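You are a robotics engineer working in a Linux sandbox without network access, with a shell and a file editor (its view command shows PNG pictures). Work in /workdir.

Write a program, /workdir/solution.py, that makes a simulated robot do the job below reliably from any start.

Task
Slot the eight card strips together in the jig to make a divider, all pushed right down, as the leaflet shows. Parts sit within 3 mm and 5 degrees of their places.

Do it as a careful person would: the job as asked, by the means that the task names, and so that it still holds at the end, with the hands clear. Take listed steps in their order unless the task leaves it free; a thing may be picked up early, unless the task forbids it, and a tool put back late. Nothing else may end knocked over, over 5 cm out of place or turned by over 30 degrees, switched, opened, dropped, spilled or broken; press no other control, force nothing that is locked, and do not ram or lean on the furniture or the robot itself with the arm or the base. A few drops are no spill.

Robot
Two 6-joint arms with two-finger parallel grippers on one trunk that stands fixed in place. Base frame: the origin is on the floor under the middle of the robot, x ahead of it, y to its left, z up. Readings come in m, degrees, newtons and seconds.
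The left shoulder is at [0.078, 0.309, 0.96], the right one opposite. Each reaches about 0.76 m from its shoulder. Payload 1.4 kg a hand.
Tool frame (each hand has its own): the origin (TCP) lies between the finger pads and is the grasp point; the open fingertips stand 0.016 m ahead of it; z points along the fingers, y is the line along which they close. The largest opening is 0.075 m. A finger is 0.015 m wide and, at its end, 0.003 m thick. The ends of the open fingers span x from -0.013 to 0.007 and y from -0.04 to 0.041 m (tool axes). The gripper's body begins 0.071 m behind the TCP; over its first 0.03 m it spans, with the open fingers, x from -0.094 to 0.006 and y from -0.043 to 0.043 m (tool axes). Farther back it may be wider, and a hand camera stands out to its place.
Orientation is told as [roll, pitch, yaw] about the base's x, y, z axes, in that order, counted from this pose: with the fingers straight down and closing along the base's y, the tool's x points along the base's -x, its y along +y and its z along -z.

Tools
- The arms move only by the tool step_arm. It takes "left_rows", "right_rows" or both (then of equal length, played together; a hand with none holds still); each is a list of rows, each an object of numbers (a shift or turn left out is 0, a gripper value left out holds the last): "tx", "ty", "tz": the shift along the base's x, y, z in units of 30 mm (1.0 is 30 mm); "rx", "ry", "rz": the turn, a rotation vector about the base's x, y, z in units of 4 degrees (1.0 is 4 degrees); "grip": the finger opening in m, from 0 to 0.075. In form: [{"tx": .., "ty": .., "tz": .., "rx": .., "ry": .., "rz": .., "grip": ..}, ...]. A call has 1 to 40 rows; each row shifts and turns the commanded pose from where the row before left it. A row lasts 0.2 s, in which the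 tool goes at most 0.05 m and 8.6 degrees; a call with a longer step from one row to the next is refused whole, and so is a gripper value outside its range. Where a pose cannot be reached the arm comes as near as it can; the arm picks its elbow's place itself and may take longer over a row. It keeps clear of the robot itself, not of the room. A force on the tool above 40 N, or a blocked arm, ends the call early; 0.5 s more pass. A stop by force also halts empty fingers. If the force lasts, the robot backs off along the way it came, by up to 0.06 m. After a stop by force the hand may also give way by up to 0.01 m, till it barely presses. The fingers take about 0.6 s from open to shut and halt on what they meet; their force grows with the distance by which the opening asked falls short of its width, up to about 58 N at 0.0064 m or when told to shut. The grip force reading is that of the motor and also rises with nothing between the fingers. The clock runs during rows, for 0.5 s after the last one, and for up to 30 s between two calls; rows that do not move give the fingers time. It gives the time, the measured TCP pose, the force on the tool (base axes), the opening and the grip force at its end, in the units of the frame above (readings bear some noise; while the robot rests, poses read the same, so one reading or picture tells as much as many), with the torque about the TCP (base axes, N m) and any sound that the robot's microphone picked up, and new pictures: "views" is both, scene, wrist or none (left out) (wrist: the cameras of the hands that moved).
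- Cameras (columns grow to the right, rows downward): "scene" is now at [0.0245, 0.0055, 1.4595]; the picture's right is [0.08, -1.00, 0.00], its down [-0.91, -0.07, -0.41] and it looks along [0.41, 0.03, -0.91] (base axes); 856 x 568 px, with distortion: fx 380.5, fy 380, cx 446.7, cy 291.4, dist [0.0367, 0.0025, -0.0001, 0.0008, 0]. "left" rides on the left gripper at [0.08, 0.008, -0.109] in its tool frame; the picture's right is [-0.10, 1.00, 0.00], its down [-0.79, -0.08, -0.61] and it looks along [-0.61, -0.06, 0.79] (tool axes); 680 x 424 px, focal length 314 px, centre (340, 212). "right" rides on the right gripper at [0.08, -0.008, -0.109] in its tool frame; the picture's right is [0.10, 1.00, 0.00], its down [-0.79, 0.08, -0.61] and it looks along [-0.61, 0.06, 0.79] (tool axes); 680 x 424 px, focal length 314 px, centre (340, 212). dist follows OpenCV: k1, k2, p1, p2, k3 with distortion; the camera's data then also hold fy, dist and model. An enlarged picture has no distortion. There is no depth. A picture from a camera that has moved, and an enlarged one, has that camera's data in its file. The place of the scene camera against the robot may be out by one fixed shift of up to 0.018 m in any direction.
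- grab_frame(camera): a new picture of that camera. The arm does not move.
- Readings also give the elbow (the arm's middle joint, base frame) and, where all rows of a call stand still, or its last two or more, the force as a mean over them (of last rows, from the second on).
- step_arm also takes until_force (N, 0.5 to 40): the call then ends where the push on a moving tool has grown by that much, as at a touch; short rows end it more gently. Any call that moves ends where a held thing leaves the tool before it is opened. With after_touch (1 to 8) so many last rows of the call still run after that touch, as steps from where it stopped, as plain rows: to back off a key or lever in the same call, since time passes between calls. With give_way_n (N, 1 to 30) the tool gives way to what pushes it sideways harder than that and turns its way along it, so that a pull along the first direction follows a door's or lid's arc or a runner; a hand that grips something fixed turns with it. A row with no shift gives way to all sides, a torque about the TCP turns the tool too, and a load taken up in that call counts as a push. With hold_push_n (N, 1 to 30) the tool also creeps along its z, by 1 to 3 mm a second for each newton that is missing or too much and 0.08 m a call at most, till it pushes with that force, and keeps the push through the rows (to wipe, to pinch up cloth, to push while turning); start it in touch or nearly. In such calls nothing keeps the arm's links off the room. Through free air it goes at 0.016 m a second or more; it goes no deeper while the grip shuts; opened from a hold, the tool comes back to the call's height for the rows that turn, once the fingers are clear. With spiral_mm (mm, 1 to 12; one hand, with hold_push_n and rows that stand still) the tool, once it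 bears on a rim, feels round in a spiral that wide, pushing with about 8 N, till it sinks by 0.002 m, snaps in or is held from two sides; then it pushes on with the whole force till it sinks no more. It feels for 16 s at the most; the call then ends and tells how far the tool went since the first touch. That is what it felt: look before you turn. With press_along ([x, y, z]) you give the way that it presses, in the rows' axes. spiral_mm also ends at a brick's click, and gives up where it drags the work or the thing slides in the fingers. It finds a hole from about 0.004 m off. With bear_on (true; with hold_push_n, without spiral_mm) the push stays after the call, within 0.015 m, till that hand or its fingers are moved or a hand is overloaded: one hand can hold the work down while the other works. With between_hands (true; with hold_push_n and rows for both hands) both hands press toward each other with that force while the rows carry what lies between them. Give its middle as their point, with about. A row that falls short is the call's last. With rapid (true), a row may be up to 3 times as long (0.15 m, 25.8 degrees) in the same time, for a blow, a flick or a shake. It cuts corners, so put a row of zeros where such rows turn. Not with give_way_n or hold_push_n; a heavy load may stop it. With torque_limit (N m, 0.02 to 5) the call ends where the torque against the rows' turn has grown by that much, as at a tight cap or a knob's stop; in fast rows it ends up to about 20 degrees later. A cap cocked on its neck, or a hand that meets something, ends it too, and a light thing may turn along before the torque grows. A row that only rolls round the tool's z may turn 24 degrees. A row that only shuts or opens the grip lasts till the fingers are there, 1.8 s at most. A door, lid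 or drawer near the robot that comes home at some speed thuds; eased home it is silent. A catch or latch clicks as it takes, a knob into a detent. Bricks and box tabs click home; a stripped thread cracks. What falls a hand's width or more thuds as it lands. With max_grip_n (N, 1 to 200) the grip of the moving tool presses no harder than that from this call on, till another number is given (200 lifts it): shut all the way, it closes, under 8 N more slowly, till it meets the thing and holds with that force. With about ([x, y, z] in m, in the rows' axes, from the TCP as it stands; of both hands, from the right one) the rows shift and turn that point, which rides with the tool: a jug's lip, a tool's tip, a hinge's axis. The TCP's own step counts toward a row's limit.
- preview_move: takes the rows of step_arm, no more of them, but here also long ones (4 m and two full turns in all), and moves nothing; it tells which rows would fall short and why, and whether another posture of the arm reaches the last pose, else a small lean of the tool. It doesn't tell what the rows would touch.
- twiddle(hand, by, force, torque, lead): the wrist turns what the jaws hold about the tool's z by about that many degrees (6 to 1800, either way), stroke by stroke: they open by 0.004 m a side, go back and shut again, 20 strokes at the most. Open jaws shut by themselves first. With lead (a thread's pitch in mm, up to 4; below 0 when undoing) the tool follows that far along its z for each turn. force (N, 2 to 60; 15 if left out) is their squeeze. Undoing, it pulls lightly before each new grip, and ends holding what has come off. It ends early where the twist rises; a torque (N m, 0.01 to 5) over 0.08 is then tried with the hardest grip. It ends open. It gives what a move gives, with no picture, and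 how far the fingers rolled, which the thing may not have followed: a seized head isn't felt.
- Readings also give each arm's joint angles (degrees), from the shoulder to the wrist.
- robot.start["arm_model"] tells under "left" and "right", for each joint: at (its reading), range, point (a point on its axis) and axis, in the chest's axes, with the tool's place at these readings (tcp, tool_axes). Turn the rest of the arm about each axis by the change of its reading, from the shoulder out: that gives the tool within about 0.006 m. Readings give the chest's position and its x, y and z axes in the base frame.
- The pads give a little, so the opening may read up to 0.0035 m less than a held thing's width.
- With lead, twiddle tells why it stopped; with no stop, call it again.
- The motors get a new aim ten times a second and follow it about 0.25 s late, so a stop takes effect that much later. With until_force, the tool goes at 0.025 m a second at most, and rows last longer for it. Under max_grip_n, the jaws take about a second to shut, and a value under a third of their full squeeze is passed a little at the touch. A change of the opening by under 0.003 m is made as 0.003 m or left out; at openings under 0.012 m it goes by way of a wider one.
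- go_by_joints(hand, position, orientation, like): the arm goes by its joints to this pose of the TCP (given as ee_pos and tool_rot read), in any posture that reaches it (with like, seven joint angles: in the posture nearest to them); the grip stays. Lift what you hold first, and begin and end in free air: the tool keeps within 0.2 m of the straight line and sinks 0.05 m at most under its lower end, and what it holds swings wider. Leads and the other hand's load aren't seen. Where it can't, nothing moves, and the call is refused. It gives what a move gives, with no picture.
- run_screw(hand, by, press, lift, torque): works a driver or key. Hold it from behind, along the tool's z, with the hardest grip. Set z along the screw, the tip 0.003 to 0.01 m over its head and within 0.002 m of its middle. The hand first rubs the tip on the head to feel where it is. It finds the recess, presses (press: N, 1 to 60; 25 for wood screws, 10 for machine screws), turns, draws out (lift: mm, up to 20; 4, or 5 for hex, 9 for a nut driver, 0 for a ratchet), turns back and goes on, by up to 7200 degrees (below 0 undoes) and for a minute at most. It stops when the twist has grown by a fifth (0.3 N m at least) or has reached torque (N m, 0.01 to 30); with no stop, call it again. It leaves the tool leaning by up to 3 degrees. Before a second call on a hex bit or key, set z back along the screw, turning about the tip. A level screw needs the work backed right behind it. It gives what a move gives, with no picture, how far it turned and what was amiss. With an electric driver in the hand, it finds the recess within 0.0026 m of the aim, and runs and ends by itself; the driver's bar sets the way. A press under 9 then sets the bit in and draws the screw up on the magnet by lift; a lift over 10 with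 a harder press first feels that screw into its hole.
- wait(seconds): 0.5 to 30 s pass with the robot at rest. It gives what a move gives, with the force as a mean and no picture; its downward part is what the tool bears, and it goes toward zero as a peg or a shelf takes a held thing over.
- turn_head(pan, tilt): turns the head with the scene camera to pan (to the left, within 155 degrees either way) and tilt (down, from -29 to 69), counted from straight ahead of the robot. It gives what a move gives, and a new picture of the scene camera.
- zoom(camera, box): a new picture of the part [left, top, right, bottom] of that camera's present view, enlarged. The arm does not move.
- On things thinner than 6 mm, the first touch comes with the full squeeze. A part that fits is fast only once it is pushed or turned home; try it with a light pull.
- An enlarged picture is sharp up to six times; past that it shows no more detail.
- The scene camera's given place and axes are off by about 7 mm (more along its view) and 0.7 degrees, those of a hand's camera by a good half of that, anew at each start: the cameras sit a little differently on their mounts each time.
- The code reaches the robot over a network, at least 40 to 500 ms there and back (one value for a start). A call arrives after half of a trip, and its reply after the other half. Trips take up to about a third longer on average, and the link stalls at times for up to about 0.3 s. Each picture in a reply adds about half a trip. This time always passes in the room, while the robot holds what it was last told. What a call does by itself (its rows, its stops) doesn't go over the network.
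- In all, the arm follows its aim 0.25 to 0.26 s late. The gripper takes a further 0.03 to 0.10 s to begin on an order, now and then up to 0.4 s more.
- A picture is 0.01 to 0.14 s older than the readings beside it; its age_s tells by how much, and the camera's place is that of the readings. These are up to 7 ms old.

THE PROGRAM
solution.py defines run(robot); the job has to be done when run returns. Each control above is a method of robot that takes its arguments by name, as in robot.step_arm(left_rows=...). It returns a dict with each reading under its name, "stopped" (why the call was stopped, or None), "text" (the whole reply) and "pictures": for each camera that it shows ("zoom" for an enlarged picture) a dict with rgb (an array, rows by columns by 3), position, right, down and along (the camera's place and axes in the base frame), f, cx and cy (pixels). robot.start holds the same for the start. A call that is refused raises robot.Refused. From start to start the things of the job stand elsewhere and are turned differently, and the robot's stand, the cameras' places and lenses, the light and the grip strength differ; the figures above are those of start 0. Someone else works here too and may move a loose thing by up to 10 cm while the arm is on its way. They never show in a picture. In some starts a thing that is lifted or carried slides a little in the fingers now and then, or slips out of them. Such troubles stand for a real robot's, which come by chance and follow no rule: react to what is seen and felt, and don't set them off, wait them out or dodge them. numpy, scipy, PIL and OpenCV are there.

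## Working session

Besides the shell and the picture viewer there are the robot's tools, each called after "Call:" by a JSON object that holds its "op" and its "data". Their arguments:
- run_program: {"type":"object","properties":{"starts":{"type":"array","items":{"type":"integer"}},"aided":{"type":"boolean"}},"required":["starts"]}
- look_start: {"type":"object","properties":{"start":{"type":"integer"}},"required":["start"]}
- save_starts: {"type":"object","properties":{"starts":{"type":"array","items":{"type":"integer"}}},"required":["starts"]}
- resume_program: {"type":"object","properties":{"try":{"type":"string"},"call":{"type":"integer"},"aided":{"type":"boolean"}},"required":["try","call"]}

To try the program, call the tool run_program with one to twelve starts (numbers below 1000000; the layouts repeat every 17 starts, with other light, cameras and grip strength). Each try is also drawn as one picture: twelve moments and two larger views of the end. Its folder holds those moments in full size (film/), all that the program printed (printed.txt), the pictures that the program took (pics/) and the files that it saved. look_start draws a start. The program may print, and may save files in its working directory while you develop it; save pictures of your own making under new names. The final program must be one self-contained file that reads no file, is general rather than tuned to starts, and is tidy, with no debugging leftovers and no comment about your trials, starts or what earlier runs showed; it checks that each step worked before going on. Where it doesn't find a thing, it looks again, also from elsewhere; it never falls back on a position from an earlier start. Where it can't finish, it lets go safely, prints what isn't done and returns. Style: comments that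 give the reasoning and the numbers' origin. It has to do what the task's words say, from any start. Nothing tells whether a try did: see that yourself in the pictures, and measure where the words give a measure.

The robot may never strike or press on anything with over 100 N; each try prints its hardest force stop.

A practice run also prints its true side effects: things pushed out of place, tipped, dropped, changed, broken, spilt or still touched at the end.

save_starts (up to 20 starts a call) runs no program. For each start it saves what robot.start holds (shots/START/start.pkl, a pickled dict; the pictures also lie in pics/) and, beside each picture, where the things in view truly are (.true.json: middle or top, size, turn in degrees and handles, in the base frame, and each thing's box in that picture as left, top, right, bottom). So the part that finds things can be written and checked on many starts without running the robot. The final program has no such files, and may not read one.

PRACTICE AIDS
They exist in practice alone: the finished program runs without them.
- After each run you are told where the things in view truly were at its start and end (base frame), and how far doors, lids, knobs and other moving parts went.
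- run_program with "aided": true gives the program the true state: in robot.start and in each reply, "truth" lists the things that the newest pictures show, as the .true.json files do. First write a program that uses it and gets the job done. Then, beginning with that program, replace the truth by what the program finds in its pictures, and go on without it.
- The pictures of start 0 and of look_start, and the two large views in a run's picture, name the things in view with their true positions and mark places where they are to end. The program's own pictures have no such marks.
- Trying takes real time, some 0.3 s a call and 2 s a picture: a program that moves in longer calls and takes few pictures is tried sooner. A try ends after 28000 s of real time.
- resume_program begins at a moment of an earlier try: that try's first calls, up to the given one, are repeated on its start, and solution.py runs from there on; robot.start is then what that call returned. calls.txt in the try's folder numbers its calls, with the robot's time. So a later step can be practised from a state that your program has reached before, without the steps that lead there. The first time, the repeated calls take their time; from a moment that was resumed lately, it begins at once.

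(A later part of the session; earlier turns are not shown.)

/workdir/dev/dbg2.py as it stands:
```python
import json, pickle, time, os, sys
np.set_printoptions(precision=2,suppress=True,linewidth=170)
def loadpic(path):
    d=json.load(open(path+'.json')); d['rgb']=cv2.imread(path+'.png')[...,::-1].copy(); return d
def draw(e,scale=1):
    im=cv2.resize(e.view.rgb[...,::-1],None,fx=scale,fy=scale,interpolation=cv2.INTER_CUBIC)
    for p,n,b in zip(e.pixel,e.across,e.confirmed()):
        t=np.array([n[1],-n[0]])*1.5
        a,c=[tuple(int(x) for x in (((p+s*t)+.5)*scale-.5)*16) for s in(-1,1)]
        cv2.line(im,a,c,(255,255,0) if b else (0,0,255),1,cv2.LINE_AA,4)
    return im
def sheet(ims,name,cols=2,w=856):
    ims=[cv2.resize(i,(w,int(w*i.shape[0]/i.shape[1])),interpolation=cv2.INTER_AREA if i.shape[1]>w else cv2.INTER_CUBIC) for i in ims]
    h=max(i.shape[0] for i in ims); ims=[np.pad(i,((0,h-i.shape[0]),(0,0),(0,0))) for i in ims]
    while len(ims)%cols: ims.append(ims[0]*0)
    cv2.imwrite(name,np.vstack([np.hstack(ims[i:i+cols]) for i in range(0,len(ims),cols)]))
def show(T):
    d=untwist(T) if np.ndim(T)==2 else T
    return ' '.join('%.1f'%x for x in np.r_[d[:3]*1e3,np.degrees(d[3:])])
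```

```bash
cd /workdir; cat src/p3_vision.py
```

```text
# ---------------------------------------------------------------------------------------------------
# Fitting the shapes to the edges in pictures
# ---------------------------------------------------------------------------------------------------

DARK = 25.0     # added before the logarithm, so that the grain of dark faces doesn't pass for edges


def camera_pose(picture):
    axes = np.array([picture['right'], picture['down'], picture['along']], float).T
    return pose(Rotation.from_matrix(axes).as_matrix(), picture['position'])


class View:
    """A picture without lens distortion, and the frame of the camera that took it."""

    def __init__(self, picture, camera):
        rgb = np.asarray(picture['rgb'])
        self.f, centre = picture['f'], np.array([picture['cx'], picture['cy']], float)
        if picture.get('dist') is not None:
            K = np.array([[self.f, 0, centre[0]], [0, picture.get('fy', self.f), centre[1]], [0, 0, 1]])
            square = K.copy()
            square[1, 1] = self.f
            rgb = cv2.undistort(rgb, K, np.array(picture['dist']), None, square)
        self.centre = centre - 0.5      # the cameras count from a pixel's corner, arrays from its middle
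        self.rgb, self.camera = rgb, camera
        self.size = np.array(rgb.shape[1::-1])
        self.log = np.log(rgb.astype(np.float32) + DARK)

    def pixels(self, points):
        """Where points in the camera's own axes show."""
        return self.f * points[..., :2] / np.maximum(points[..., 2:], 1e-3) + self.centre

    def project(self, points):
        return self.pixels(carry(inv(self.camera.world()), points))

    def cast(self, bodies, pixels):
        """The depth, material, face normal and body that the ray of each pixel meets."""
        to_camera = inv(self.camera.world())
        rays = np.c_[(pixels - self.centre) / self.f, np.ones(len(pixels))]
        depth, material = np.full(len(rays), 9.0), np.zeros(len(rays), int)
        normal, owner = np.tile(Z, (len(rays), 1)), np.full(len(rays), -1)
        u, v = pixels.T
        for k, body in enumerate(bodies):
            W = body.world()
            T = to_camera @ W
            for piece in body.shape:
                corners = self.pixels(carry(T, piece.vertices))
                lo, hi = corners.min(0), corners.max(0)
                near = np.flatnonzero((u >= lo[0]) & (u <= hi[0]) & (v >= lo[1]) & (v <= hi[1]))
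                if not len(near):
                    continue
                n = piece.normals @ T[:3, :3].T
                slope = rays[near] @ n.T + 1e-12
                t = (piece.offsets + n @ T[:3, 3]) / slope
                entries = np.where(slope < 0, t, -9)
                face, enter = entries.argmax(1), entries.max(1)
                hit = (enter < np.where(slope > 0, t, 9).min(1)) & (enter > 0) & (enter < depth[near])
                i = near[hit]
                depth[i], material[i], owner[i] = enter[hit], piece.material, k
                normal[i] = piece.normals[face[hit]] @ W[:3, :3].T
        return depth, material, normal, owner


def expected_colour(material, normal):
    """Log colour of faces. The light comes from above: upright ones show 0.58 as bright as level ones."""
    shade = 0.58 + 0.42 * np.clip(normal[:, 2], -0.3, 1)
    return np.log(np.array(list(COLOURS.values()), float)[material] * shade[:, None] + DARK)


# A view, the bodies whose edges are looked for in it, and those that only hide them.
Sight = namedtuple('Sight', 'view bodies blockers')


class Edges:
    """Points on the edges that a view should show, with what the picture holds within reach pixels across each."""

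    def __init__(self, sight, reach=3, spacing=7.0):
        self.view, self.bodies, self.reach = sight.view, list(sight.bodies), reach
        points, owner, tangent = self.sample(spacing)
        pixel, across = self.view.pixels(points), tangent @ np.array([[0.0, 1.0], [-1.0, 0.0]])
        solids = self.bodies + list(sight.blockers)

        # An edge shows where its own body lies on one side, nothing in front, and the two faces differ.
        (d0, m0, n0, o0), (d1, m1, n1, o1) = (self.view.cast(solids, pixel + s * across) for s in (-0.25, 0.25))
        depth = points[:, 2]
        own = ((abs(d0 - depth) < 1.5 * MM) & (o0 == owner)) | ((abs(d1 - depth) < 1.5 * MM) & (o1 == owner))
        keep = own & (np.minimum(d0, d1) > depth - 2.5 * MM) & ((m0 != m1) | ((n0 * n1).sum(1) < 0.99))
        points, owner, tangent, pixel, across = (a[keep] for a in (points, owner, tangent, pixel, across))

        # A face under two pixels wide blurs away, so the colours are those a little off the edge.
        before, after = (expected_colour(*self.view.cast(solids, pixel + s * across)[1:3]) for s in (-1.3, 1.3))
        keep = np.linalg.norm(after - before, axis=1) > 0.3
        self.owner, self.pixel, self.across = owner[keep], pixel[keep], across[keep]
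        self.points = carry(self.view.camera.world(), points[keep])
        self.peak, self.place = self.respond(tangent[keep], (after - before)[keep])

    def sample(self, spacing):
        """Points along all edges of the bodies (camera axes), evenly spaced in the picture."""
        to_camera = inv(self.view.camera.world())
        ends = [carry(to_camera @ b.world(), np.vstack([p.vertices[p.edges] for p in b.shape])) for b in self.bodies]
        owner, ends = np.repeat(np.arange(len(ends)), [len(e) for e in ends]), np.vstack(ends)
        ahead = ends[:, :, 2].max(1) > 0.04
        for a in (0, 1):    # cut edges off 3 cm before the camera
            near = ahead & (ends[:, a, 2] < 0.03)
            p, q = ends[near, a], ends[near, 1 - a]
            ends[near, a] = p + (q - p) * ((0.03 - p[:, 2]) / (q[:, 2] - p[:, 2]))[:, None]
        span = np.diff(self.view.pixels(ends), axis=1)[:, 0]
        length = np.linalg.norm(span, axis=1)
        count = np.where(ahead & (length > 4), np.ceil(length / spacing), 0).astype(int)
        edge = np.repeat(np.arange(len(ends)), count)
        s = (np.arange(len(edge)) - np.repeat(np.cumsum(count) - count, count) + 0.5) / count[edge]
        a, b = ends[edge, 0], ends[edge, 1]
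        points = a + (b - a) * (s * a[:, 2] / (s * a[:, 2] + (1 - s) * b[:, 2]))[:, None]
        pixel = self.view.pixels(points)
        inside = ((pixel > 3) & (pixel < self.view.size - 4)).all(1)
        edge = edge[inside]
        return points[inside], owner[edge], span[edge] / length[edge, None]

    def respond(self, tangent, step):
        """The strength (0 to 1) and the exact place of each colour step of the expected kind."""
        offsets = np.arange(-self.reach - 2, self.reach + 3, dtype=np.float32)
        if not len(step):
            return np.zeros((2, 0, len(offsets) - 4), np.float32)
        line = self.pixel[:, None] + offsets[None, :, None] * self.across[:, None]
        profile = sum(cv2.remap(self.view.log, (line + k * tangent[:, None]).astype(np.float32), None, cv2.INTER_LINEAR,
                                borderMode=cv2.BORDER_REPLICATE) for k in (-1.5, 0, 1.5)) / 3
        slope = gaussian_filter1d(profile, 0.9, axis=1, order=1)
        contrast = np.linalg.norm(step, axis=1, keepdims=True)
        way = (step / contrast).astype(np.float32)[:, None]
        along = (slope * way).sum(2)
        # Shading changes all channels alike and is forgiven; a step of the wrong hue is not.
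        rest = (slope - along[..., None] * way)[:, 2:-2]
        hue = np.linalg.norm(rest - rest.mean(2, keepdims=True), axis=2)
        left, mid, right = along[:, 1:-3], along[:, 2:-2], along[:, 3:-1]
        is_peak = (mid > left) & (mid >= right) & (mid > 0.02)
        strength = np.tanh(mid / (0.04 + 0.05 * contrast)) ** 2 * np.exp(-(hue / (0.3 * abs(mid) + 0.01)) ** 2)
        fraction = 0.5 * (left - right) / np.minimum(left - 2 * mid + right, -1e-6)
        return np.where(is_peak, strength, 0).astype(np.float32), offsets[2:-2] + np.where(is_peak, fraction, 0)

    def jacobian(self, frames):
        """Pixels across each edge for each of the frames' six small motions in their own axes."""
        C = self.view.camera.world()
        p = carry(inv(C), self.points)
        gradient = np.c_[self.across, -(self.across * p[:, :2]).sum(1) / p[:, 2]] * (self.view.f / p[:, 2:]) @ C[:3, :3].T
        columns = []
        for frame in frames:
            share = np.array([frame in b.chain() for b in self.bodies], float)[self.owner] - (frame in self.view.camera.chain())
            W = frame.world()
            local = gradient @ W[:3, :3]
            columns.append(np.c_[local, np.cross(carry(inv(W), self.points), local)] * share[:, None])
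        return np.hstack(columns)

    def match(self, offset, blur):
        """For points moved across by offset: the weight, place and best strength of the steps near them."""
        w = self.peak * np.exp(-0.5 * ((self.place - offset[:, None]) / blur) ** 2)
        total = w.sum(1)
        return total / (total + 0.15), (w * self.place).sum(1) / (total + 1e-9), w.max(1, initial=0)

    def confirmed(self):
        return self.match(np.zeros(len(self.owner)), 1.2)[2] > 0.2


def tally(edges, *bodies):
    """The share of these bodies' edge points that the pictures confirm, and the number of points."""
    hits = np.concatenate([e.confirmed()[np.array([b in bodies for b in e.bodies])[e.owner]] for e in edges])
    return hits.sum() / max(len(hits), 1), len(hits)


def fit(sights, free, reaches, tries=3000, expected=None):
    """Moves frames till the bodies' edges lie on those in the pictures; returns each sight's Edges.

    free maps each frame to how far off it may be: six standard deviations in its own axes (mm, degrees).
    They count from where it is now, or from its pose in expected. reaches tells for each round how many
    pixels it looks across; with tries, the first round begins with a search.
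    """
    frames, start = list(free), [(expected or {}).get(f, f.T) for f in free]
    sd = np.concatenate([np.r_[np.array(s[:3]) * MM, np.radians(s[3:])] for s in free.values()]) + 1e-9
    for stage, reach in enumerate(reaches):
        wide = stage == 0 and tries
        edges = [Edges(sight, reach, 10.0 if wide else 6.0) for sight in sights]
        J = [e.jacobian(frames) * sd for e in edges]
        gone = np.concatenate([untwist(inv(s) @ f.T) for s, f in zip(start, frames)]) / sd
        guesses = [0 * gone] + (search(edges, J, gone, tries) if wide else [])
        blurs = (3, 2.5, 2, 1.5, 1.5, 1.2, 1.2) if reach > 5 else (1.5, 1.2, 1, 0.8, 0.8)
        _, x = max((settle(edges, J, gone, x, blurs) for x in guesses), key=lambda result: result[0])
        for frame, d in zip(frames, (x * sd).reshape(-1, 6)):
            frame.T = frame.T @ twist(d)
    return [Edges(sight) for sight in sights]


def settle(edges, J, gone, x, blurs):
    """Weighted least squares from the guess x (standard deviations) on ever sharper edges: score and result."""
    for blur in blurs:
        H, g, score = np.eye(len(x)), -gone, -((gone + x) ** 2).sum()
        for e, j in zip(edges, J):
            weight, place, best = e.match(j @ x, blur)
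            weight = weight * 0.3 / blur ** 2       # neighbours on an edge err alike, so each counts for less
            H, g, score = H + j.T @ (j * weight[:, None]), g + j.T @ (weight * place), score + best.sum()
        x = np.linalg.solve(H, g)
    return score, x


def search(edges, J, gone, tries):
    """Random search from blurred to sharp edges; returns the three best distinct guesses."""
    rng, reach = np.random.default_rng(0), edges[0].reach
    peak, J = np.vstack([e.peak for e in edges]), np.vstack(J).astype(np.float32)
    if not len(J):
        return []
    pick = rng.permutation(len(J))[:500]
    share, peak, J = len(J) / len(pick), peak[pick], J[pick]
    rows, gap = np.arange(len(J))[:, None] * (2 * reach + 3), np.arange(2 * reach + 1)
    metric = J.T @ J / len(J)       # the mean square of pixels that a change of the guess makes
    x = np.vstack([0 * gone, rng.normal(size=(tries, len(gone))) - gone])
    for blur in np.geomspace(max(reach / 6, 2.5), 1.5, 5):
        kernel = np.exp(-0.5 * ((gap[:, None] - gap) / blur) ** 2).astype(np.float32)
        table = np.pad(np.tanh(1.5 * peak @ kernel), ((0, 0), (1, 1))).ravel()
        index = np.clip((J @ x.T.astype(np.float32) + reach + 1.5).astype(int), 0, 2 * reach + 2)
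        score = table[index + rows].sum(0) * share - ((x + gone) ** 2).sum(1)
        best = []
        for i in np.argsort(-score)[:300]:
            if len(best) < 10 and all((x[i] - b) @ metric @ (x[i] - b) > 0.5 * blur ** 2 for b in best):
                best.append(x[i])
        spread = np.linalg.cholesky(np.linalg.inv(metric * len(gone) / (2.5 * blur ** 2) + 4 * np.eye(len(gone))))
        around = np.repeat(best, tries // 20, 0)
        x = np.vstack([best, around + rng.normal(size=around.shape) @ spread.T])
    return best[:3]


# ---------------------------------------------------------------------------------------------------
# Finding the jig and the racks anywhere on the table, by their colours
# ---------------------------------------------------------------------------------------------------

CELL = 5 * MM
MAP_X, MAP_Y = np.arange(0.05, 0.9, CELL), np.arange(-0.75, 0.75, CELL)    # all that the arms can reach


def colour_maps(view):
    """Maps of the table from above, at half the stands' height: how far each cell shows each colour."""
    x, y = np.meshgrid(MAP_X, MAP_Y, indexing='ij')
    pixel = view.project(np.stack([x, y, np.full(x.shape, TABLE + 0.025)], -1)).astype(np.float32)
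    rgb = np.log(cv2.remap(cv2.GaussianBlur(view.rgb, (0, 0), 0.8), pixel, None, cv2.INTER_LINEAR) + 8.0)
    # The table is the brightest large thing before the robot; its colour takes the camera's cast out.
    middle = rgb[(abs(x - 0.47) < 0.12) & (abs(y) < 0.5)]
    r, g, b = np.moveaxis(rgb - np.median(middle[middle.sum(1) > np.percentile(middle.sum(1), 65)], axis=0), -1, 0)

    def over(value, lo, hi):
        return np.clip((value - lo) / (hi - lo), 0, 1)
    neutral = 1 - over(np.maximum(abs(r - b), abs(g - r)), 0.12, 0.25)
    return dict(wood=over(r - b, 0.25, 0.45) * over(r - g, 0.0, 0.1), green=over(g - np.maximum(r, b), 0.08, 0.2),
                blue=over(b - r, 0.2, 0.4) * over(b - g, 0.05, 0.15), grey=neutral * over(-g, 0.55, 0.75),
                table=neutral * over(g, -0.75, -0.45))


def likely_places(maps, name, count=3):
    """The places (x, y, yaw) where the colours look most like the jig or like the rack with that felt."""
    size = JIG_SIZE if name == 'jig' else RACK_SIZE
    grid = np.arange(-0.2, 0.201, CELL) / MM
    scores, yaws = [], np.arange(0, 180, 5)
    for yaw in yaws:
        u, v = abs(np.stack(np.meshgrid(grid, grid, indexing='ij'), -1) @ turn(Z, yaw)[:2, :2]).transpose(2, 0, 1)
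        beyond = np.maximum(u - size[0], v - size[1])

        def mean(colour, region):
            return cv2.filter2D(colour.astype(np.float32), -1, (region / region.sum()).astype(np.float32))
        score = 0.7 * mean(maps['table'], (beyond > 10) & (beyond < 30))
        if name == 'jig':
            score += mean(maps['green'], (u > 85) & (beyond < 0)) + 0.5 * mean(maps['wood'] - maps['green'], (u < 75) & (beyond < 0))
        else:
            # Strips hide much of the felt, so a quarter of each colour is enough.
            felt, wood = mean(maps[name], beyond < 0), mean(maps['wood'], beyond < 0)
            score += felt + wood + 2 * np.minimum(np.minimum(felt, wood), 0.25) - 3 * mean(maps['green'], beyond < 0)
        scores.append(score)
    best, which = np.max(scores, 0), np.argmax(scores, 0)
    places = []
    for _ in range(count):
        i, j = np.unravel_index(best.argmax(), best.shape)
        places.append((MAP_X[i], MAP_Y[j], yaws[which[i, j]]))
        best[np.hypot(MAP_X[:, None] - MAP_X[i], MAP_Y - MAP_Y[j]) < 0.1] = -9
    return places
```

```bash
cd /workdir; cat src/p4_arm.py
```

```text
# ---------------------------------------------------------------------------------------------------
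# The arms
# ---------------------------------------------------------------------------------------------------

DOWN = np.diag([-1.0, 1.0, -1.0])   # the tool's axes with the fingers straight down, closing along y
JOINTS = [0, 1, 3, 4, 5, 6]         # of the seven listed joints, one stands still


class Chain:
    """Kinematics of an arm: a swivel, three parallel pitch joints, then the wrist's yaw and roll."""

    def __init__(self, model, chest):
        self.q0 = np.array(model['at'])[JOINTS]
        self.lo, self.hi = np.array(model['range'], float)[JOINTS].T
        self.lo[2] = 20.0           # a straighter elbow hardly reaches farther and sags badly
        self.point = P = np.array(model['point'])[JOINTS] + chest
        self.axis = A = unit(np.array(model['axis'])[JOINTS])
        R = Rotation.from_matrix(np.array(model['tool_axes']).T).as_matrix()
        self.T0 = pose(R, np.array(model['tcp']) + chest)
        # In its upright plane the arm is three links: upper arm, forearm, and on to where yaw and roll cross.
        out = np.cross(A[1], Z)
        wrist = P[5] + A[5] * ((P[4] - P[5]) @ A[5])
        flat = np.array([[(p - P[0]) @ out, p[2]] for p in (P[1], P[2], P[3], wrist)])
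        links = np.diff(flat, axis=0)
        self.shoulder, self.length = flat[0], np.linalg.norm(links, axis=1)
        self.bend = np.degrees(np.arctan2(links[:, 0], links[:, 1])) - np.cumsum(self.q0[1:4])
        self.wrist = R.T @ (wrist - self.T0[:3, 3])
        self.signs = np.sign([A[0, 2], 1, 1, 1, A[4] @ out, A[5] @ R[:, 2]])
        self.zero = np.zeros(6)
        self.zero = wrap(self.q0 - self.ik(self.T0))

    def links(self, q):
        """How each joint's link has moved from the model's posture."""
        T, result = np.eye(4), []
        for R, p in zip(Rotation.from_rotvec(self.axis * (q - self.q0)[:, None], degrees=True).as_matrix(), self.point):
            T = T @ pose(R, p - R @ p)
            result.append(T)
        return result

    def fk(self, q):
        return self.links(q)[-1] @ self.T0

    def ik(self, T):
        """The joint angles for tool poses (..., 4, 4); NaN where the arm is too short."""
        R, z = T[..., :3, :3], T[..., :3, 2]
        wrist = T[..., :3, 3] + R @ self.wrist
        dx, dy = wrist[..., 0] - self.point[0, 0], wrist[..., 1] - self.point[0, 1]
        swivel = np.arctan2(dy, dx)
        c, s = np.cos(swivel), np.sin(swivel)
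        side = np.stack([-s, c, 0 * c], -1)
        hand = np.arctan2(z[..., 0] * c + z[..., 1] * s, z[..., 2]) % (2 * np.pi)
        a, b, h = self.length
        out = np.hypot(dx, dy) - self.shoulder[0] - h * np.sin(hand)
        up = wrist[..., 2] - self.shoulder[1] - h * np.cos(hand)
        with np.errstate(invalid='ignore'):
            elbow = np.arccos((out * out + up * up - a * a - b * b) / (2 * a * b))
        upper = np.arctan2(out, up) - np.arctan2(b * np.sin(elbow), a + b * np.cos(elbow))
        pitch = np.diff(np.degrees(np.stack([upper, upper + elbow, hand], -1)) - self.bend, prepend=0)
        yaw = np.arcsin(np.clip((z * side).sum(-1), -1, 1))
        roll = np.arctan2((R[..., :, 0] * side).sum(-1), (R[..., :, 1] * side).sum(-1))
        q = np.concatenate([np.degrees(swivel)[..., None], pitch, np.degrees(np.stack([yaw, roll], -1))], -1)
        return wrap(q * self.signs + self.zero)


class Arm:
    """An arm that is told true poses of its tool, as the cameras see them.

    The true pose is taken to be that of the read joint angles plus an offset each, plus one shift for the
    head camera's misplacement. These nine errors are fitted to the sightings, near and recent ones first.
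    """

    def __init__(self, robot, name):
        self.robot, self.name = robot, name
        self.chain = Chain(robot.start['arm_model'][name], np.array(robot.start['chest position']))
        self.errors, self.sightings = np.zeros(9), []
        # A joint comes to rest this far short of its aim going up, and going down; refined from each move.
        self.play = np.array([0.4, 1.2, 1.2, 1.0, 0.7, 0.7]) * [[1], [-1]]
        self.tool, self.held = Frame(np.eye(4)), None
        self.fingers = [Frame(np.eye(4), self.tool, finger_shape(side)) for side in (-1, 1)]
        self.palm = Frame(np.eye(4), self.tool, [box(-94, 6, -45, 45, -100, -52, 'finger')])
        self.note(robot.start)
        self.command, self.lost_command = self.read, False
        self.camera = Frame(inv(self.read) @ camera_pose(robot.start['pictures'][name]), self.tool)

    def note(self, reply):
        """Takes in the readings of a reply."""
        R = Rotation.from_euler('xyz', reply[self.name + '_tool_rot'], degrees=True).as_matrix() @ DOWN
        self.read = pose(R, reply[self.name + '_ee_pos'])
        self.q, self.force = self.chain.ik(self.read), np.array(reply[self.name + '_wrist_force'])
        self.opening = reply[self.name + '_grip_width']
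        self.tool.T = self.true_pose(self.q)
        for side, finger in zip((-1, 1), self.fingers):
            finger.T = shift(y=side * max(self.opening, 2 * MM) / 2)

    # --- True and read poses

    def true_pose(self, q):
        return shift(*self.errors[6:]) @ self.chain.fk(q + self.errors[:6])

    def joints(self, T):
        return self.chain.ik(shift(*-self.errors[6:]) @ T) - self.errors[:6]

    def margin(self, T):
        """Degrees that the tightest joint has left at true poses (..., 4, 4)."""
        q = self.joints(T)
        return np.nan_to_num(np.minimum(q - self.chain.lo, self.chain.hi - q).min(-1), nan=-90.0)

    def record_sighting(self):
        """Learns from the tool's frame as a fit has just left it."""
        here = self.true_pose(self.q)
        slopes = np.c_[np.array([difference(here, self.true_pose(self.q + 0.1 * e)) / 0.1 for e in np.eye(6)]).T, np.eye(6, 3)]
        self.sightings.append((self.q, slopes, difference(here, self.tool.T) + slopes @ self.errors))
        self.calibrate(self.q)

    def calibrate(self, q):
        """Fits the errors for postures near q. Unseen, they are some 2 degrees a joint and 15 mm."""
        H, g = np.diag(1 / np.r_[[2.0] * 6, [15 * MM] * 3] ** 2), np.zeros(9)
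        for age, (there, slopes, seen) in enumerate(reversed(self.sightings)):
            sd = np.r_[[MM] * 3, [np.radians(0.2)] * 3] * (0.15 + 0.7 * min(age, 2) + np.linalg.norm(q - there) / 20)
            H, g = H + slopes.T @ (slopes / sd[:, None] ** 2), g + slopes.T @ (seen / sd ** 2)
        self.errors = np.linalg.solve(H, g)
        self.tool.T = self.true_pose(self.q)

    def outline(self):
        """Rough boxes round the forearm, the wrist and the hand's camera: what the arm hides from the head."""
        links = self.chain.links(self.q + self.errors[:6])
        elbow, wrist = (carry(links[j], self.chain.point[j]) + self.errors[6:] for j in (2, 3))
        bodies = [Frame(np.eye(4), self.tool, [box(-88, 4, -40, 40, -95, -60, 'finger'), box(-68, -20, -24, 24, -190, -95, 'finger'),
                                               box(75, 97, -8, 8, -130, -108, 'finger')])]
        for a, b in ((elbow, wrist), (wrist, carry(self.tool.T, (-0.044, 0, -0.166)))):
            along, across = unit(b - a), links[2][:3, :3] @ self.chain.axis[2]
            length = np.linalg.norm(b - a) / MM
            bodies.append(Frame(pose(np.c_[along, across, np.cross(along, across)], a), None, [box(-20, length + 20, -30, 30, -24, 24, 'finger')]))
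        return bodies

    # --- Paths, as lists of joint angles

    def straight(self, A, B, step=0.025):
        """Joint angles along the line between two true poses, without the first."""
        d = difference(A, B)
        n = int(max(1, np.ceil(np.linalg.norm(d[:3]) / step), np.ceil(np.degrees(np.linalg.norm(d[3:])) / 5)))
        poses = np.array([moved(A, d * k / n) for k in range(1, n + 1)])
        q = self.joints(poses)
        if not ((q > self.chain.lo - [0, 0, 8, 0, 0, 0]) & (q < self.chain.hi)).all():
            raise Trouble(f'the {self.name} arm cannot reach along its way')
        return list(q)

    def curved(self, qa, qb):
        """Joint angles that change evenly from qa to qb, in steps well within a row's limits."""
        n = int(np.ceil(max(np.linalg.norm(qb - qa) / 5, 1)))
        return [qa + (qb - qa) * k / n for k in range(1, n + 1)]

    def within_reach(self, T):
        """Pose T, drawn towards the shoulder as far as the joints need."""
        inward = unit((self.chain.point[0] - T[:3, 3]) * [1, 1, 0])
        poses = np.array([shift(*inward * d) @ T for d in np.arange(0, 0.2, 0.005)])
        return poses[np.minimum(self.margin(poses), 5).argmax()]

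    # --- Moves

    def send(self, rows, **options):
        """Plays rows, 40 a call. A stop by force or by a lost strip is a Trouble."""
        for first in range(0, len(rows), 40):
            reply = self.robot.step_arm(**{self.name + '_rows': rows[first:first + 40]}, **options)
            self.note(reply)
            if reply['stopped']:
                # The robot drops the rest of its aim and aims at about where it stands.
                self.command, self.lost_command = self.read, True
                raise Trouble(f'the {self.name} arm was stopped: {reply["stopped"]}')

    def follow(self, path, touching=False, opening=None):
        """Goes through joint angles, aiming each joint ahead by its play, and takes that lead off at the end,
        since a joint that is left loaded creeps on. In free air the rest of the miss refines the play."""
        start, Q = self.q, np.array([self.q] + list(path))
        way = np.clip(np.diff(Q, axis=0) * len(path) / 0.12, -1, 1)
        middle, half = self.play.mean(0), (self.play[0] - self.play[1]) / 2
        aims = [Q[0] + half * way[0]] + list(Q[1:] + half * way)
        rows = []
        for q in aims + [aims[-1]] * 3 + [Q[-1]]:
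            aim = self.chain.fk(q + middle)
            d = difference(self.command, aim) / np.r_[[0.03] * 3, [np.radians(4)] * 3]
            parts = int(np.ceil(max(np.linalg.norm(d[:3]) / 1.6, np.linalg.norm(d[3:]) / 2.1, 1)))
            rows += [dict(zip(('tx', 'ty', 'tz', 'rx', 'ry', 'rz'), (d / parts).tolist())) for _ in range(parts)]
            self.command = aim
        if opening is not None:
            rows[0]['grip'] = opening
        self.send(rows)
        if not touching:
            short = aims[-1] + middle - self.q
            for j in np.flatnonzero((abs(self.q - start) > 0.25) & (abs(way[-1]) == 1)):
                side = int(way[-1, j] < 0)
                gains = (1.0, 1.0) if self.lost_command else (0.6, 0.2)
                self.play[[side, 1 - side], j] += np.array(gains) * (short[j] - self.play[side, j])
            self.lost_command = False

    def line(self, goal, step=0.025, **options):
        self.follow(self.straight(self.tool.T, goal, step), **options)

    def travel(self, goal, opening=None):
        """Goes to a pose by way of places 5 cm over the start and the goal and nearer the robot, which keeps
        a carried strip clear of the stands and of the leaflet behind them."""
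        def via(T):
            return self.within_reach(shift(x=-0.03, z=np.clip(TABLE + 0.2 - T[2, 3], 0, 0.05)) @ T)
        path = self.straight(self.tool.T, via(self.tool.T))
        q = self.joints(via(goal))
        self.calibrate(q)
        path += self.curved(path[-1], self.joints(via(goal))) + self.straight(via(goal), goal)
        self.follow(path, opening=opening)

    def park(self):
        """Out at the side and high, where the arm hides nothing from the head and is out of the other's way."""
        goal = pose(DOWN, (0.25, 0.43 * np.sign(self.chain.point[0, 1]), 1.0))
        if np.linalg.norm(self.tool.T[:3, 3] - goal[:3, 3]) > 0.05:
            self.travel(goal)

    def grip(self, opening):
        self.send([{'grip': opening}, {'tx': 0.0}, {'tx': 0.0}])
```

```bash
cd /workdir; cat src/p5_job.py; cat dev/hook.py; cat dev/e5.py
```

```text
# ---------------------------------------------------------------------------------------------------
# The job
# ---------------------------------------------------------------------------------------------------

HALF_TURN = level(0, 0, 0, 180)     # strips and stands look the same turned end for end
OPEN = 0.036                        # the fingers still fit between the neighbours, 44 mm away in a rack
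ENTRY = {LOWER: (RAIL_TOP - PLATE) * MM, UPPER: HEIGHT * MM}    # over its seat, a strip first meets something


def grip_pose(lean, offset):
    """The tool in a strip's frame: 8 mm under its upper edge, so that 20 mm of the pads hold it, and leaning
    along the strip towards the camera's side. Upright fingers stand 8 mm off the middle between two slots."""
    return pose(turn(Y, -lean) @ DOWN, np.array([-offset - 8 * (1 - lean / 35), 0, HEIGHT - 8]) * MM)


# Leaning lengthens the reach; past 45 degrees the camera would come down on the strips. A grip between the
# outer slots lengthens it too, but pushes the strip in lopsidedly.
GRIPS = np.array([grip_pose(lean, offset) for lean, offset in product(range(0, 46, 5), (0, 55))])
GRIP_COSTS = np.array([(lean / 25) ** 2 + offset / 25 for lean, offset in product(range(0, 46, 5), (0, 55))])


def reach_costs(arm, places, rise):
    """For strips at places (..., 4, 4): how hard each grip is there and lifted by rise, from either end (..., 2, grips)."""
    tools = places[..., None, None, :, :] @ np.array([np.eye(4), HALF_TURN])[:, None] @ GRIPS
    margin = np.minimum(arm.margin(tools), arm.margin(shift(z=rise) @ tools))
    roll = np.nan_to_num(arm.joints(tools)[..., 5])
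    return np.where(margin < 1.5, np.inf, (np.maximum(10 - margin, 0) / 4) ** 2 + 0.3 * (roll / 90) ** 2)


def seat(kind, slot):
    """A strip's place in the jig's frame."""
    return level(0, slot * MM, PLATE * MM, 0) if kind == LOWER else level(slot * MM, 0, PLATE * MM, 90)


def ends(T):
    """The lower corners of a strip at pose T."""
    return carry(T, [(-HALF_LENGTH * MM, 0, 0), (HALF_LENGTH * MM, 0, 0)])


class Job:
    def __init__(self, robot):
        self.robot = robot
        self.arms = [Arm(robot, 'left'), Arm(robot, 'right')]
        self.head = self.overview = None
        self.stands = {}

    # --- Looking

    def zoom(self, stand):
        """The head's enlarged view of a stand and of what may hang over it."""
        pixels = self.overview.project(carry(stand.T, stand.corners(0.012, (0.0, 0.12))))
        lo, hi = np.maximum(pixels.min(0), 0), np.minimum(pixels.max(0), self.overview.size)
        return View(self.robot.zoom(camera='scene', box=[int(v) for v in (*lo, *hi)])['pictures']['zoom'], self.head)

    def survey(self):
        for arm in self.arms:
            arm.park()
        picture = self.robot.turn_head(pan=0, tilt=58)['pictures']['scene']
        self.head = Frame(camera_pose(picture))
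        self.overview = View(picture, self.head)
        maps = colour_maps(self.overview)
        sights = []
        for name in ('jig', 'blue', 'grey'):
            x, y, yaw = likely_places(maps, name, 1)[0]
            results = []
            for quarter in (0,) if name == 'jig' else (0, 90):
                stand = Stand(name, level(x, y, TABLE, yaw + quarter))
                if name != 'jig':
                    stand.strips = [Strip(LOWER if name == 'blue' else UPPER, shift(0, k * MM, RACK_FLOOR * MM), stand) for k in RACK_SLOTS]
                edges = fit([Sight(self.overview, stand.bodies(), ())], {stand: (15, 15, 10, 0.3, 0.3, 6)}, (20, 8, 4))
                results.append((tally(edges, *stand.bodies())[0], stand))
            stand = self.stands[name] = max(results, key=lambda r: r[0])[1]
            sights.append(Sight(self.zoom(stand), stand.bodies(), ()))
            fit(sights[-1:], {stand: (3, 3, 8, 0.7, 0.7, 1)}, (20, 8, 4))
        # The stands' fitted feet span the table's plane; the head camera is put right by that.
        feet = np.vstack([carry(s.T, s.corners()) for s in self.stands.values()])
        middle = feet.mean(0)
        normal = np.linalg.svd(feet - middle)[2][2]
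        righting = shift(*middle[:2], TABLE) @ twist(np.r_[0, 0, 0, np.cross(normal * np.sign(normal[2]), Z)]) @ shift(*-middle)
        self.head.T = righting @ self.head.T
        for stand in self.stands.values():
            T = righting @ stand.T
            stand.T = level(*T[:2, 3], TABLE, yaw_of(T))
        edges = fit(sights, {self.head: (3, 3, 3, 0.3, 0.3, 0.3), **{s: (3, 3, 0, 0, 0, 0.5) for s in self.stands.values()}}, (12, 8, 4), 0)
        note('survey', edges, self)

    def look(self, arm, stand, loose=(), far=False):
        """Finds the stand in the head's view, the tool against it in the hand's view, and a held strip in both."""
        picture = self.robot.grab_frame(camera=arm.name)['pictures'][arm.name]
        hand, head = View(picture, arm.camera), self.zoom(stand)
        before = (arm.tool.T, stand.T, arm.held.T if arm.held else None)
        carried = arm.fingers + ([arm.held] if arm.held else [])
        others = [s for s in self.stands.values() if s is not stand]
        first = not arm.sightings
        if first:
            fit([Sight(hand, arm.fingers, [arm.palm])], {arm.camera: (3, 3, 3, 0.4, 0.4, 0.4)}, (24, 8, 4))
        doubt = (14, 14, 14, 3, 3, 3) if first else (6, 6, 6, 1.5, 1.5, 1.5) if far else (1.5, 1.5, 1.5, 0.4, 0.4, 0.4)
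        free = {stand: (4, 4, 0, 0, 0, 1.5), arm.tool: doubt, **{s: (1.5, 0.5, 1, 1, 0.5, 0.3) for s in loose}}
        if arm.held:
            free[arm.held] = (2, 0.4, 2, 0.6, 1.5, 0.4)
        if len(arm.sightings) < 4:
            free[arm.camera] = (1, 1, 1, 0.2, 0.2, 0.2)
        expected = {frame: frame.T for frame in free}
        fit([Sight(head, stand.bodies(), carried + arm.outline())], {stand: free[stand]}, (30, 8))
        fit([Sight(hand, stand.bodies(), carried + [arm.palm])], {arm.tool: doubt}, (90 if first else 50 if far else 20, 12, 4))
        bodies = stand.bodies() + carried
        sights = [Sight(hand, bodies, [arm.palm] + others), Sight(head, bodies, arm.outline() + others)]
        if arm.held:
            fit([Sight(head, [arm.held], arm.fingers + stand.bodies() + arm.outline())], {arm.held: (3, 1, 3, 0.7, 2.5, 0.5)}, (40, 8))
        edges = fit(sights, free, (10, 6, 4), 0, expected)
        note('look', edges, arm, stand, before)
        arm.record_sighting()
        return edges

    def get_bearings(self, arm, stand):
        """A look at a stand from well above, which tells the arm's errors there."""
        out = (stand.T[:3, 3] - arm.chain.point[0]) * [1, 1, 0]
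        yaw = np.degrees(np.arctan2(out[1], out[0]))
        arm.travel(arm.within_reach(level(*stand.T[:2, 3] - 0.04 * unit(out)[:2], TABLE + 0.1, yaw) @ grip_pose(15, 0)), OPEN)
        self.look(arm, stand, far=True)

    # --- Moving exactly

    def settle(self, arm, goal, tolerance=0.8 * MM):
        """Steps towards a pose till points a strip's end away from the tool are within tolerance sideways."""
        for _ in range(4):
            arm.line(goal)
            d = difference(goal, arm.tool.T)
            if np.linalg.norm(d[:2]) + abs(d[5]) * HALF_LENGTH * MM < tolerance and abs(d[2]) < 2.5 * MM:
                break
        note('settle', d, _)

    def pick(self, arm, rack, strip, end, grip):
        def goal(rise):
            return shift(z=rise) @ strip.world() @ end @ grip
        arm.travel(arm.within_reach(goal(0.05)), OPEN)
        self.look(arm, rack, far=True)
        arm.line(arm.within_reach(goal(0.03)))
        self.look(arm, rack, [strip])
        self.settle(arm, goal(0), 1.2 * MM)
        self.look(arm, rack, [strip])
        if np.linalg.norm(difference(arm.tool.T, goal(0))[:3]) > 2 * MM:
            self.settle(arm, goal(0), 1.2 * MM)
        arm.grip(0.0)
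        note('gripped', arm)
        # The pads draw the strip into their middle plane; in that plane it stays where it stood.
        d = untwist(inv(grip) @ inv(end) @ inv(strip.world()) @ arm.tool.T) * [1, 0, 1, 0, 1, 0]
        rack.strips.remove(strip)
        strip.parent, strip.T, arm.held = arm.tool, inv(grip @ twist(d)), strip
        arm.line(shift(z=0.035) @ arm.tool.T, 0.01, touching=True)
        note('lifted', arm)

    def insert(self, arm, place):
        jig, strip = self.stands['jig'], arm.held
        entry = ENTRY[strip.kind]

        def goal(rise):
            return shift(z=rise) @ jig.T @ place @ inv(strip.T)
        arm.travel(arm.within_reach(goal(HEIGHT * MM + 0.022)))
        self.look(arm, jig, far=True)
        for _ in range(3):
            self.settle(arm, goal(entry + 0.007))
            self.look(arm, jig)
            miss = ends(inv(jig.T @ place) @ strip.world()) - ends(np.eye(4))
            note('miss', miss)
            if abs(miss[:, :2]).max() < 1.0 * MM:
                break
        for rise in np.r_[np.arange(entry - 0.004, 0.003, -0.009), 0, -0.003, -0.006]:
            arm.line(goal(rise), 0.004, touching=True)
            note('down', rise, ends(inv(jig.T @ place) @ strip.world()) - ends(np.eye(4)), arm)
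        self.look(arm, jig)
        note('miss', ends(inv(jig.T @ place) @ strip.world()) - ends(np.eye(4)))
        arm.line(arm.tool.T, touching=True)
        arm.grip(0.02)
        strip.parent, strip.T, arm.held = jig, place.copy(), None
        jig.strips.append(strip)
        arm.line(shift(z=0.035) @ arm.tool.T, 0.015)
        self.look(arm, jig, [strip])
        note('miss', ends(inv(place) @ strip.T) - ends(np.eye(4)))

    def run(self):
        self.survey()
        jig = self.stands['jig']
        for arm, rack, kind in zip(self.arms, (self.stands['blue'], self.stands['grey']), (LOWER, UPPER)):
            self.get_bearings(arm, rack)
            self.get_bearings(arm, jig)
            slots = sorted(SLOTS, key=lambda s: -np.linalg.norm((jig.T @ seat(kind, s))[:2, 3] - arm.chain.point[0, :2]))
            for slot in slots:
                there = reach_costs(arm, jig.T @ seat(kind, slot), ENTRY[kind] + 0.01)
                here = reach_costs(arm, np.array([s.world() for s in rack.strips]), 0.035)
                costs = here[:, :, None] + there + GRIP_COSTS
                i, a, b, g = np.unravel_index(costs.argmin(), costs.shape)
                note('plan', kind, slot, i, a, b, g, costs.min())
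                ends_ = (np.eye(4), HALF_TURN)
                self.pick(arm, rack, rack.strips[i], ends_[a], GRIPS[g])
                self.insert(arm, seat(kind, slot) @ ends_[b])
            arm.park()


def run(robot):
    Job(robot).run()


# ---- development hooks
exec(open('/workdir/dev/dbg2.py').read())
os.makedirs('fits',exist_ok=True)
LOG=open('log.txt','w',buffering=1); T0=time.time(); NLOOK=[0]; CALLS=[0,0.]
def say(*a): print('[%d %.0f]'%tuple(CALLS),*a,file=LOG)
def mm(a): return str(np.round(np.array(a)*1e3,1).tolist()).replace(' ','')
def note(what,*a):
    if what=='survey':
        edges,job=a
        say('survey',[(n,mm(s.T[:2,3]),round(yaw_of(s.T),1),'%.2f %d'%tally(edges,*s.bodies())) for n,s in job.stands.items()],show(job.head.T))
        sheet([draw(e) for e in edges],'fits/survey%d.jpg'%CALLS[0],3,640)
    elif what=='look':
        edges,arm,stand,(Tt,Ts,Th)=a; NLOOK[0]+=1
        t=lambda *b:'/'.join('%.2f(%d)'%tally([e],*b) for e in edges)
        say('look',NLOOK[0],arm.name,stand.name,t(*stand.bodies()),'fing',t(*arm.fingers),'dtool',show(difference(Tt,arm.tool.T)),'| dstand',mm((stand.T-Ts)[:2,3]),'%.1f'%(yaw_of(stand.T)-yaw_of(Ts)),
            *(('| held',t(arm.held),show(inv(Th)@arm.held.T)) if arm.held else ()))
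        sheet([draw(e) for e in edges],'fits/%03d.jpg'%NLOOK[0],2,856)
    elif what=='settle': say('settle',a[1]+1,show(a[0]))
    elif what in('gripped','lifted'): say(what,a[0].opening,a[0].force,'err',a[0].errors[:6],mm(a[0].errors[6:]))
    elif what=='miss': say('miss',mm(a[0]))
    elif what=='down': say('  down %.0f'%(a[0]*1e3),mm(a[1]),a[2].force)
    else: say(what,*a)
class Spy:
    def __init__(s,r): s.r=r; s.start=r.start; s.Refused=r.Refused
    def __getattr__(s,n):
        def f(**k):
            out=getattr(s.r,n)(**k); CALLS[0]+=1; CALLS[1]=out.get('time',CALLS[1]) or CALLS[1]
            if out.get('stopped') or 'out of reach' in out['text'] or 'sound' in out['text'] or 'hear' in out['text']: say('!!',n,[l for l in out['text'].split('\n') if not l.startswith(('left_','right_','chest','head','time','right joints','left joints'))])
            return out
        return f
_run=run
def run(robot):
    try: _run(Spy(robot))
    finally: print('real %.0f s, calls %d, robot time %.0f'%(time.time()-T0,*CALLS))
import pickle
def run(robot):
    arms=[Arm(robot,'left'),Arm(robot,'right')]; rng=np.random.default_rng(int(robot.start['left_ee_pos'][0]*1e4)); log=[]
    A0=np.array([.45,1.2,1.1,-1.,.7,.7]); A1=np.array([.5,1.6,1.3,-1.1,.8,.9])
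    V=[(A0,[1,1,-1,-1,1,1,-1,-1,0],0),(A1,[1,1,-1,-1,1,1,-1,-1,0],0),(A1,[1.2,1.2,-1.1,-1.1,.9,.9,-.7,-.7,0],0),(A0,[1,1,1,-1,-1,-1,0],0),
       (A0*[1,0,1,1,1,1],[1,1,-1,-1,1,1,-1,-1,0],1.5),(A1*[1,1,-1,-1,1,1],[1.2,1.2,-1.1,-1.1,.9,.9,-.7,-.7,0],0)]
    def move(frm,to,bias,v):
        A,pat,lead=V[v]; kw={}
        for a,f,t,b in zip(arms,frm,to,bias):
            rows=[]; qa,qb=a.chain.ik(f),a.chain.ik(t)
            for k,s in enumerate(pat):
                aim=a.chain.fk(qa+(qb-qa)*min(1,(k+1)/4)+b+A*s+np.eye(6)[1]*lead*np.sign((qb-a.q)[1])*(s!=0)*(abs((qb-a.q)[1])>.3))
                d=difference(a.command,aim)/np.r_[[.03]*3,[np.radians(4)]*3]; a.command=aim
                rows.append(dict(zip(('tx','ty','tz','rx','ry','rz'),d.tolist())))
            kw[a.name+'_rows']=rows
        r=robot.step_arm(**kw,rapid=True) if max(np.linalg.norm(list(x.values())[:3])/1.6 for v in kw.values() for x in v)>1 else robot.step_arm(**kw)
        for a in arms: a.note(r)
    for G in([level(.42,.13,.88,-60)@grip_pose(15,0),level(.36,-.22,.88,0)@grip_pose(0,0)],[level(.36,.2,.88,-80)@grip_pose(0,0),level(.45,-.17,.88,10)@grip_pose(25,0)]):
        for a,g in zip(arms,G): a.travel(g)
        for v in rng.permutation(len(V)):
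            bias=[np.zeros(6),np.zeros(6)]; cur=[a.read for a in arms]
            H=[shift(*rng.normal(size=3)*.003)@g for g in G]
            for k,(dz,gain) in enumerate(((0,.8),(0,.5),(-.006,.3),(-.012,.3),(-.018,.3),(-.024,.3))):
                to=[shift(z=dz)@h for h in H]; move(cur,to,bias,v); cur=to
                for i,a in enumerate(arms):
                    log.append((v,k,i,to[i],a.read,a.q-a.chain.ik(to[i]),bias[i].copy())); bias[i]-=gain*(a.q-a.chain.ik(to[i]))
    pickle.dump(log,open('log.pkl','wb'))
```

```bash
cd /workdir; ls runs/010_start2 | head -20; ls runs/010_start2/pics | head -12; ls runs/010_start2/pics | wc -l; head -12 runs/010_start2/calls.txt | cut -c1-150; cat dev/dbg2.py; cat runs/010_start2/pics/$(ls runs/010_start2/pics | grep zoom.json | head -1); nproc; df -h /workdir | tail -1; du -sh runs; free -g | head -2
```

```text
calls.txt
film
film.png
fits
log.txt
pics
printed.txt
solution.py
000_left.json
000_left.png
000_right.json
000_right.png
000_scene.json
000_scene.png
004_scene.json
004_scene.png
005_zoom.json
005_zoom.png
006_zoom.json
006_zoom.png
190
1 7.2 s step_arm
2 10.7 s step_arm
3 12.0 s turn_head
4 12.6 s zoom
5 13.4 s zoom
6 14.3 s zoom
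7 20.2 s step_arm
8 20.3 s grab_frame
9 20.6 s zoom
10 26.6 s step_arm
11 26.7 s grab_frame
12 26.9 s zoom
import json, pickle, time, os, sys
np.set_printoptions(precision=2,suppress=True,linewidth=170)
def loadpic(path):
    d=json.load(open(path+'.json')); d['rgb']=cv2.imread(path+'.png')[...,::-1].copy(); return d
def draw(e,scale=1):
    im=cv2.resize(e.view.rgb[...,::-1],None,fx=scale,fy=scale,interpolation=cv2.INTER_CUBIC)
    for p,n,b in zip(e.pixel,e.across,e.confirmed()):
        t=np.array([n[1],-n[0]])*1.5
        a,c=[tuple(int(x) for x in (((p+s*t)+.5)*scale-.5)*16) for s in(-1,1)]
        cv2.line(im,a,c,(255,255,0) if b else (0,0,255),1,cv2.LINE_AA,4)
    return im
def sheet(ims,name,cols=2,w=856):
    ims=[cv2.resize(i,(w,int(w*i.shape[0]/i.shape[1])),interpolation=cv2.INTER_AREA if i.shape[1]>w else cv2.INTER_CUBIC) for i in ims]
    h=max(i.shape[0] for i in ims); ims=[np.pad(i,((0,h-i.shape[0]),(0,0),(0,0))) for i in ims]
    while len(ims)%cols: ims.append(ims[0]*0)
    cv2.imwrite(name,np.vstack([np.hstack(ims[i:i+cols]) for i in range(0,len(ims),cols)]))
def show(T):
    d=untwist(T) if np.ndim(T)==2 else T
    return ' '.join('%.1f'%x for x in np.r_[d[:3]*1e3,np.degrees(d[3:])])
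{"position": [0.0369, -0.0002, 1.4698], "right": [-0.0021, -1.0, 0.0], "down": [-0.8475, 0.0018, -0.5308], "along": [0.5308, -0.0011, -0.8475], "f": 1542.6, "cx": 384.7, "cy": 148.5, "age_s": 0.039}2
/dev/vda        252G  1.8G   80G   3% /
350M	runs
               total        used        free      shared  buff/cache   available
Mem:               3           0           3           0           0           3
```

View /workdir/start0/pics/000_scene.png

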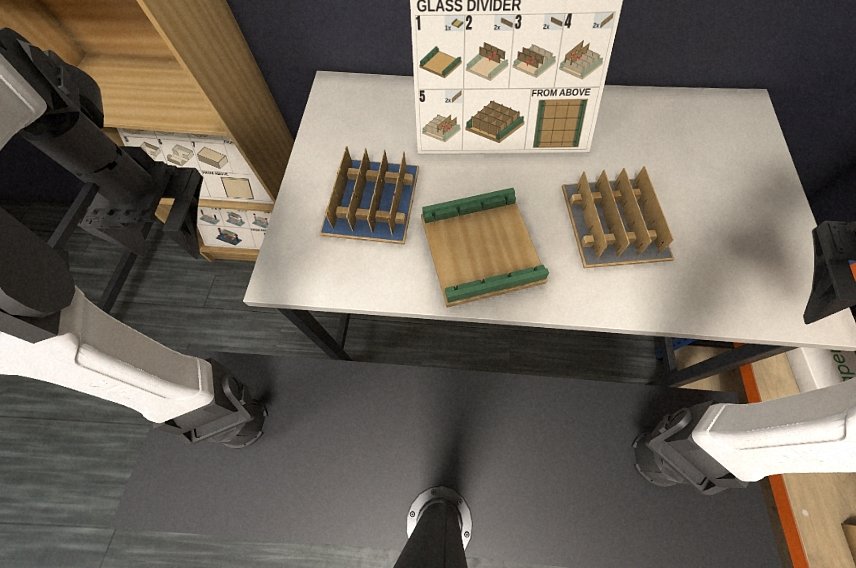

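```bash
cd /workdir; ls shots/2 shots/2/pics; python -c "
import json
d=json.load(open('shots/2/pics/000_scene.true.json'))
for t in (d if isinstance(d,list) else d.get('things',d)): print(t)
" | cut -c1-330; grep -n "!!" runs/010_start*/log.txt | head -8 | cut -c1-420; tail -25 runs/010_start5/printed.txt | cut -c1-250
```

```text
shots/2:
pics
start.pkl

shots/2/pics:
000_left.json
000_left.png
000_left.true.json
000_right.json
000_right.png
000_right.true.json
000_scene.json
000_scene.png
000_scene.true.json
{'name': 'divider jig', 'centre': [0.393, -0.027, 0.763], 'size': [0.228, 0.216, 0.046], 'yaw': 91.0, 'tilt': 0, 'foot_top_z': [0.74, 0.786], 'box': [333, 229, 460, 350]}
{'name': 'divider strip', 'centre': [0.359, 0.28, 0.777], 'size': [0.191, 0.002, 0.056], 'yaw': 5.0, 'tilt': 0, 'foot_top_z': [0.749, 0.805], 'box': [232, 294, 264, 388]}
{'name': 'divider strip', 'centre': [0.363, 0.236, 0.777], 'size': [0.191, 0.002, 0.056], 'yaw': 5.0, 'tilt': 0, 'foot_top_z': [0.749, 0.805], 'box': [258, 306, 286, 379]}
{'name': 'divider strip', 'centre': [0.366, 0.192, 0.777], 'size': [0.191, 0.002, 0.056], 'yaw': 5.0, 'tilt': 0, 'foot_top_z': [0.749, 0.805], 'box': [286, 318, 308, 370]}
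{'name': 'divider strip', 'centre': [0.37, 0.148, 0.777], 'size': [0.191, 0.002, 0.056], 'yaw': 5.0, 'tilt': 0, 'foot_top_z': [0.749, 0.805], 'box': [304, 287, 330, 361]}
{'name': 'divider strip', 'centre': [0.398, -0.284, 0.777], 'size': [0.191, 0.002, 0.056], 'yaw': -26.0, 'tilt': 180, 'foot_top_z': [0.749, 0.805], 'box': [498, 209, 509, 292]}
{'name': 'divider strip', 'centre': [0.378, -0.323, 0.777], 'size': [0.191, 0.002, 0.056], 'yaw': -26.0, 'tilt': 180, 'foot_top_z': [0.749, 0.805], 'box': [518, 211, 528, 295]}
{'name': 'divider strip', 'centre': [0.359, -0.363, 0.777], 'size': [0.191, 0.002, 0.056], 'yaw': -26.0, 'tilt': 180, 'foot_top_z': [0.749, 0.805], 'box': [538, 213, 547, 298]}
{'name': 'divider strip', 'centre': [0.34, -0.402, 0.777], 'size': [0.191, 0.002, 0.056], 'yaw': -26.0, 'tilt': 180, 'foot_top_z': [0.749, 0.805], 'box': [558, 215, 568, 300]}
{'name': 'blue strip rack', 'centre': [0.365, 0.214, 0.754], 'size': [0.19, 0.22, 0.029], 'yaw': -85.0, 'tilt': 0, 'foot_top_z': [0.74, 0.769], 'box': [232, 282, 346, 401]}
{'name': 'grey strip rack', 'centre': [0.369, -0.343, 0.754], 'size': [0.19, 0.22, 0.029], 'yaw': -116.0, 'tilt': 0, 'foot_top_z': [0.74, 0.769], 'box': [485, 217, 572, 309]}
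{'name': 'divider leaflet', 'centre': [0.654, 0.021, 0.873], 'size': [0.42, 0.193, 0.265], 'yaw': -89.0, 'tilt': 0, 'foot_top_z': [0.74, 1.005], 'box': [238, 69, 443, 239]}
runs/010_start2/log.txt:116:[202 347] !! step_arm ['right hand out of reach, approached as far as the arm can: row 3 (row 3: joint 4 at its end (1 is at the shoulder); short by 0.019 m and 6.0 degrees)']
runs/010_start2/log.txt:117:[203 348] !! step_arm ['right hand out of reach, approached as far as the arm can: row 1 (row 1: joint 4 at its end (1 is at the shoulder); short by 0.019 m and 6.0 degrees)']
runs/010_start2/log.txt:121:[206 350] !! step_arm ['right hand out of reach, approached as far as the arm can: row 1 (row 1: joint 4 at its end (1 is at the shoulder); short by 0.018 m and 5.0 degrees)']
real 1106 s, calls 348, robot time 559
```

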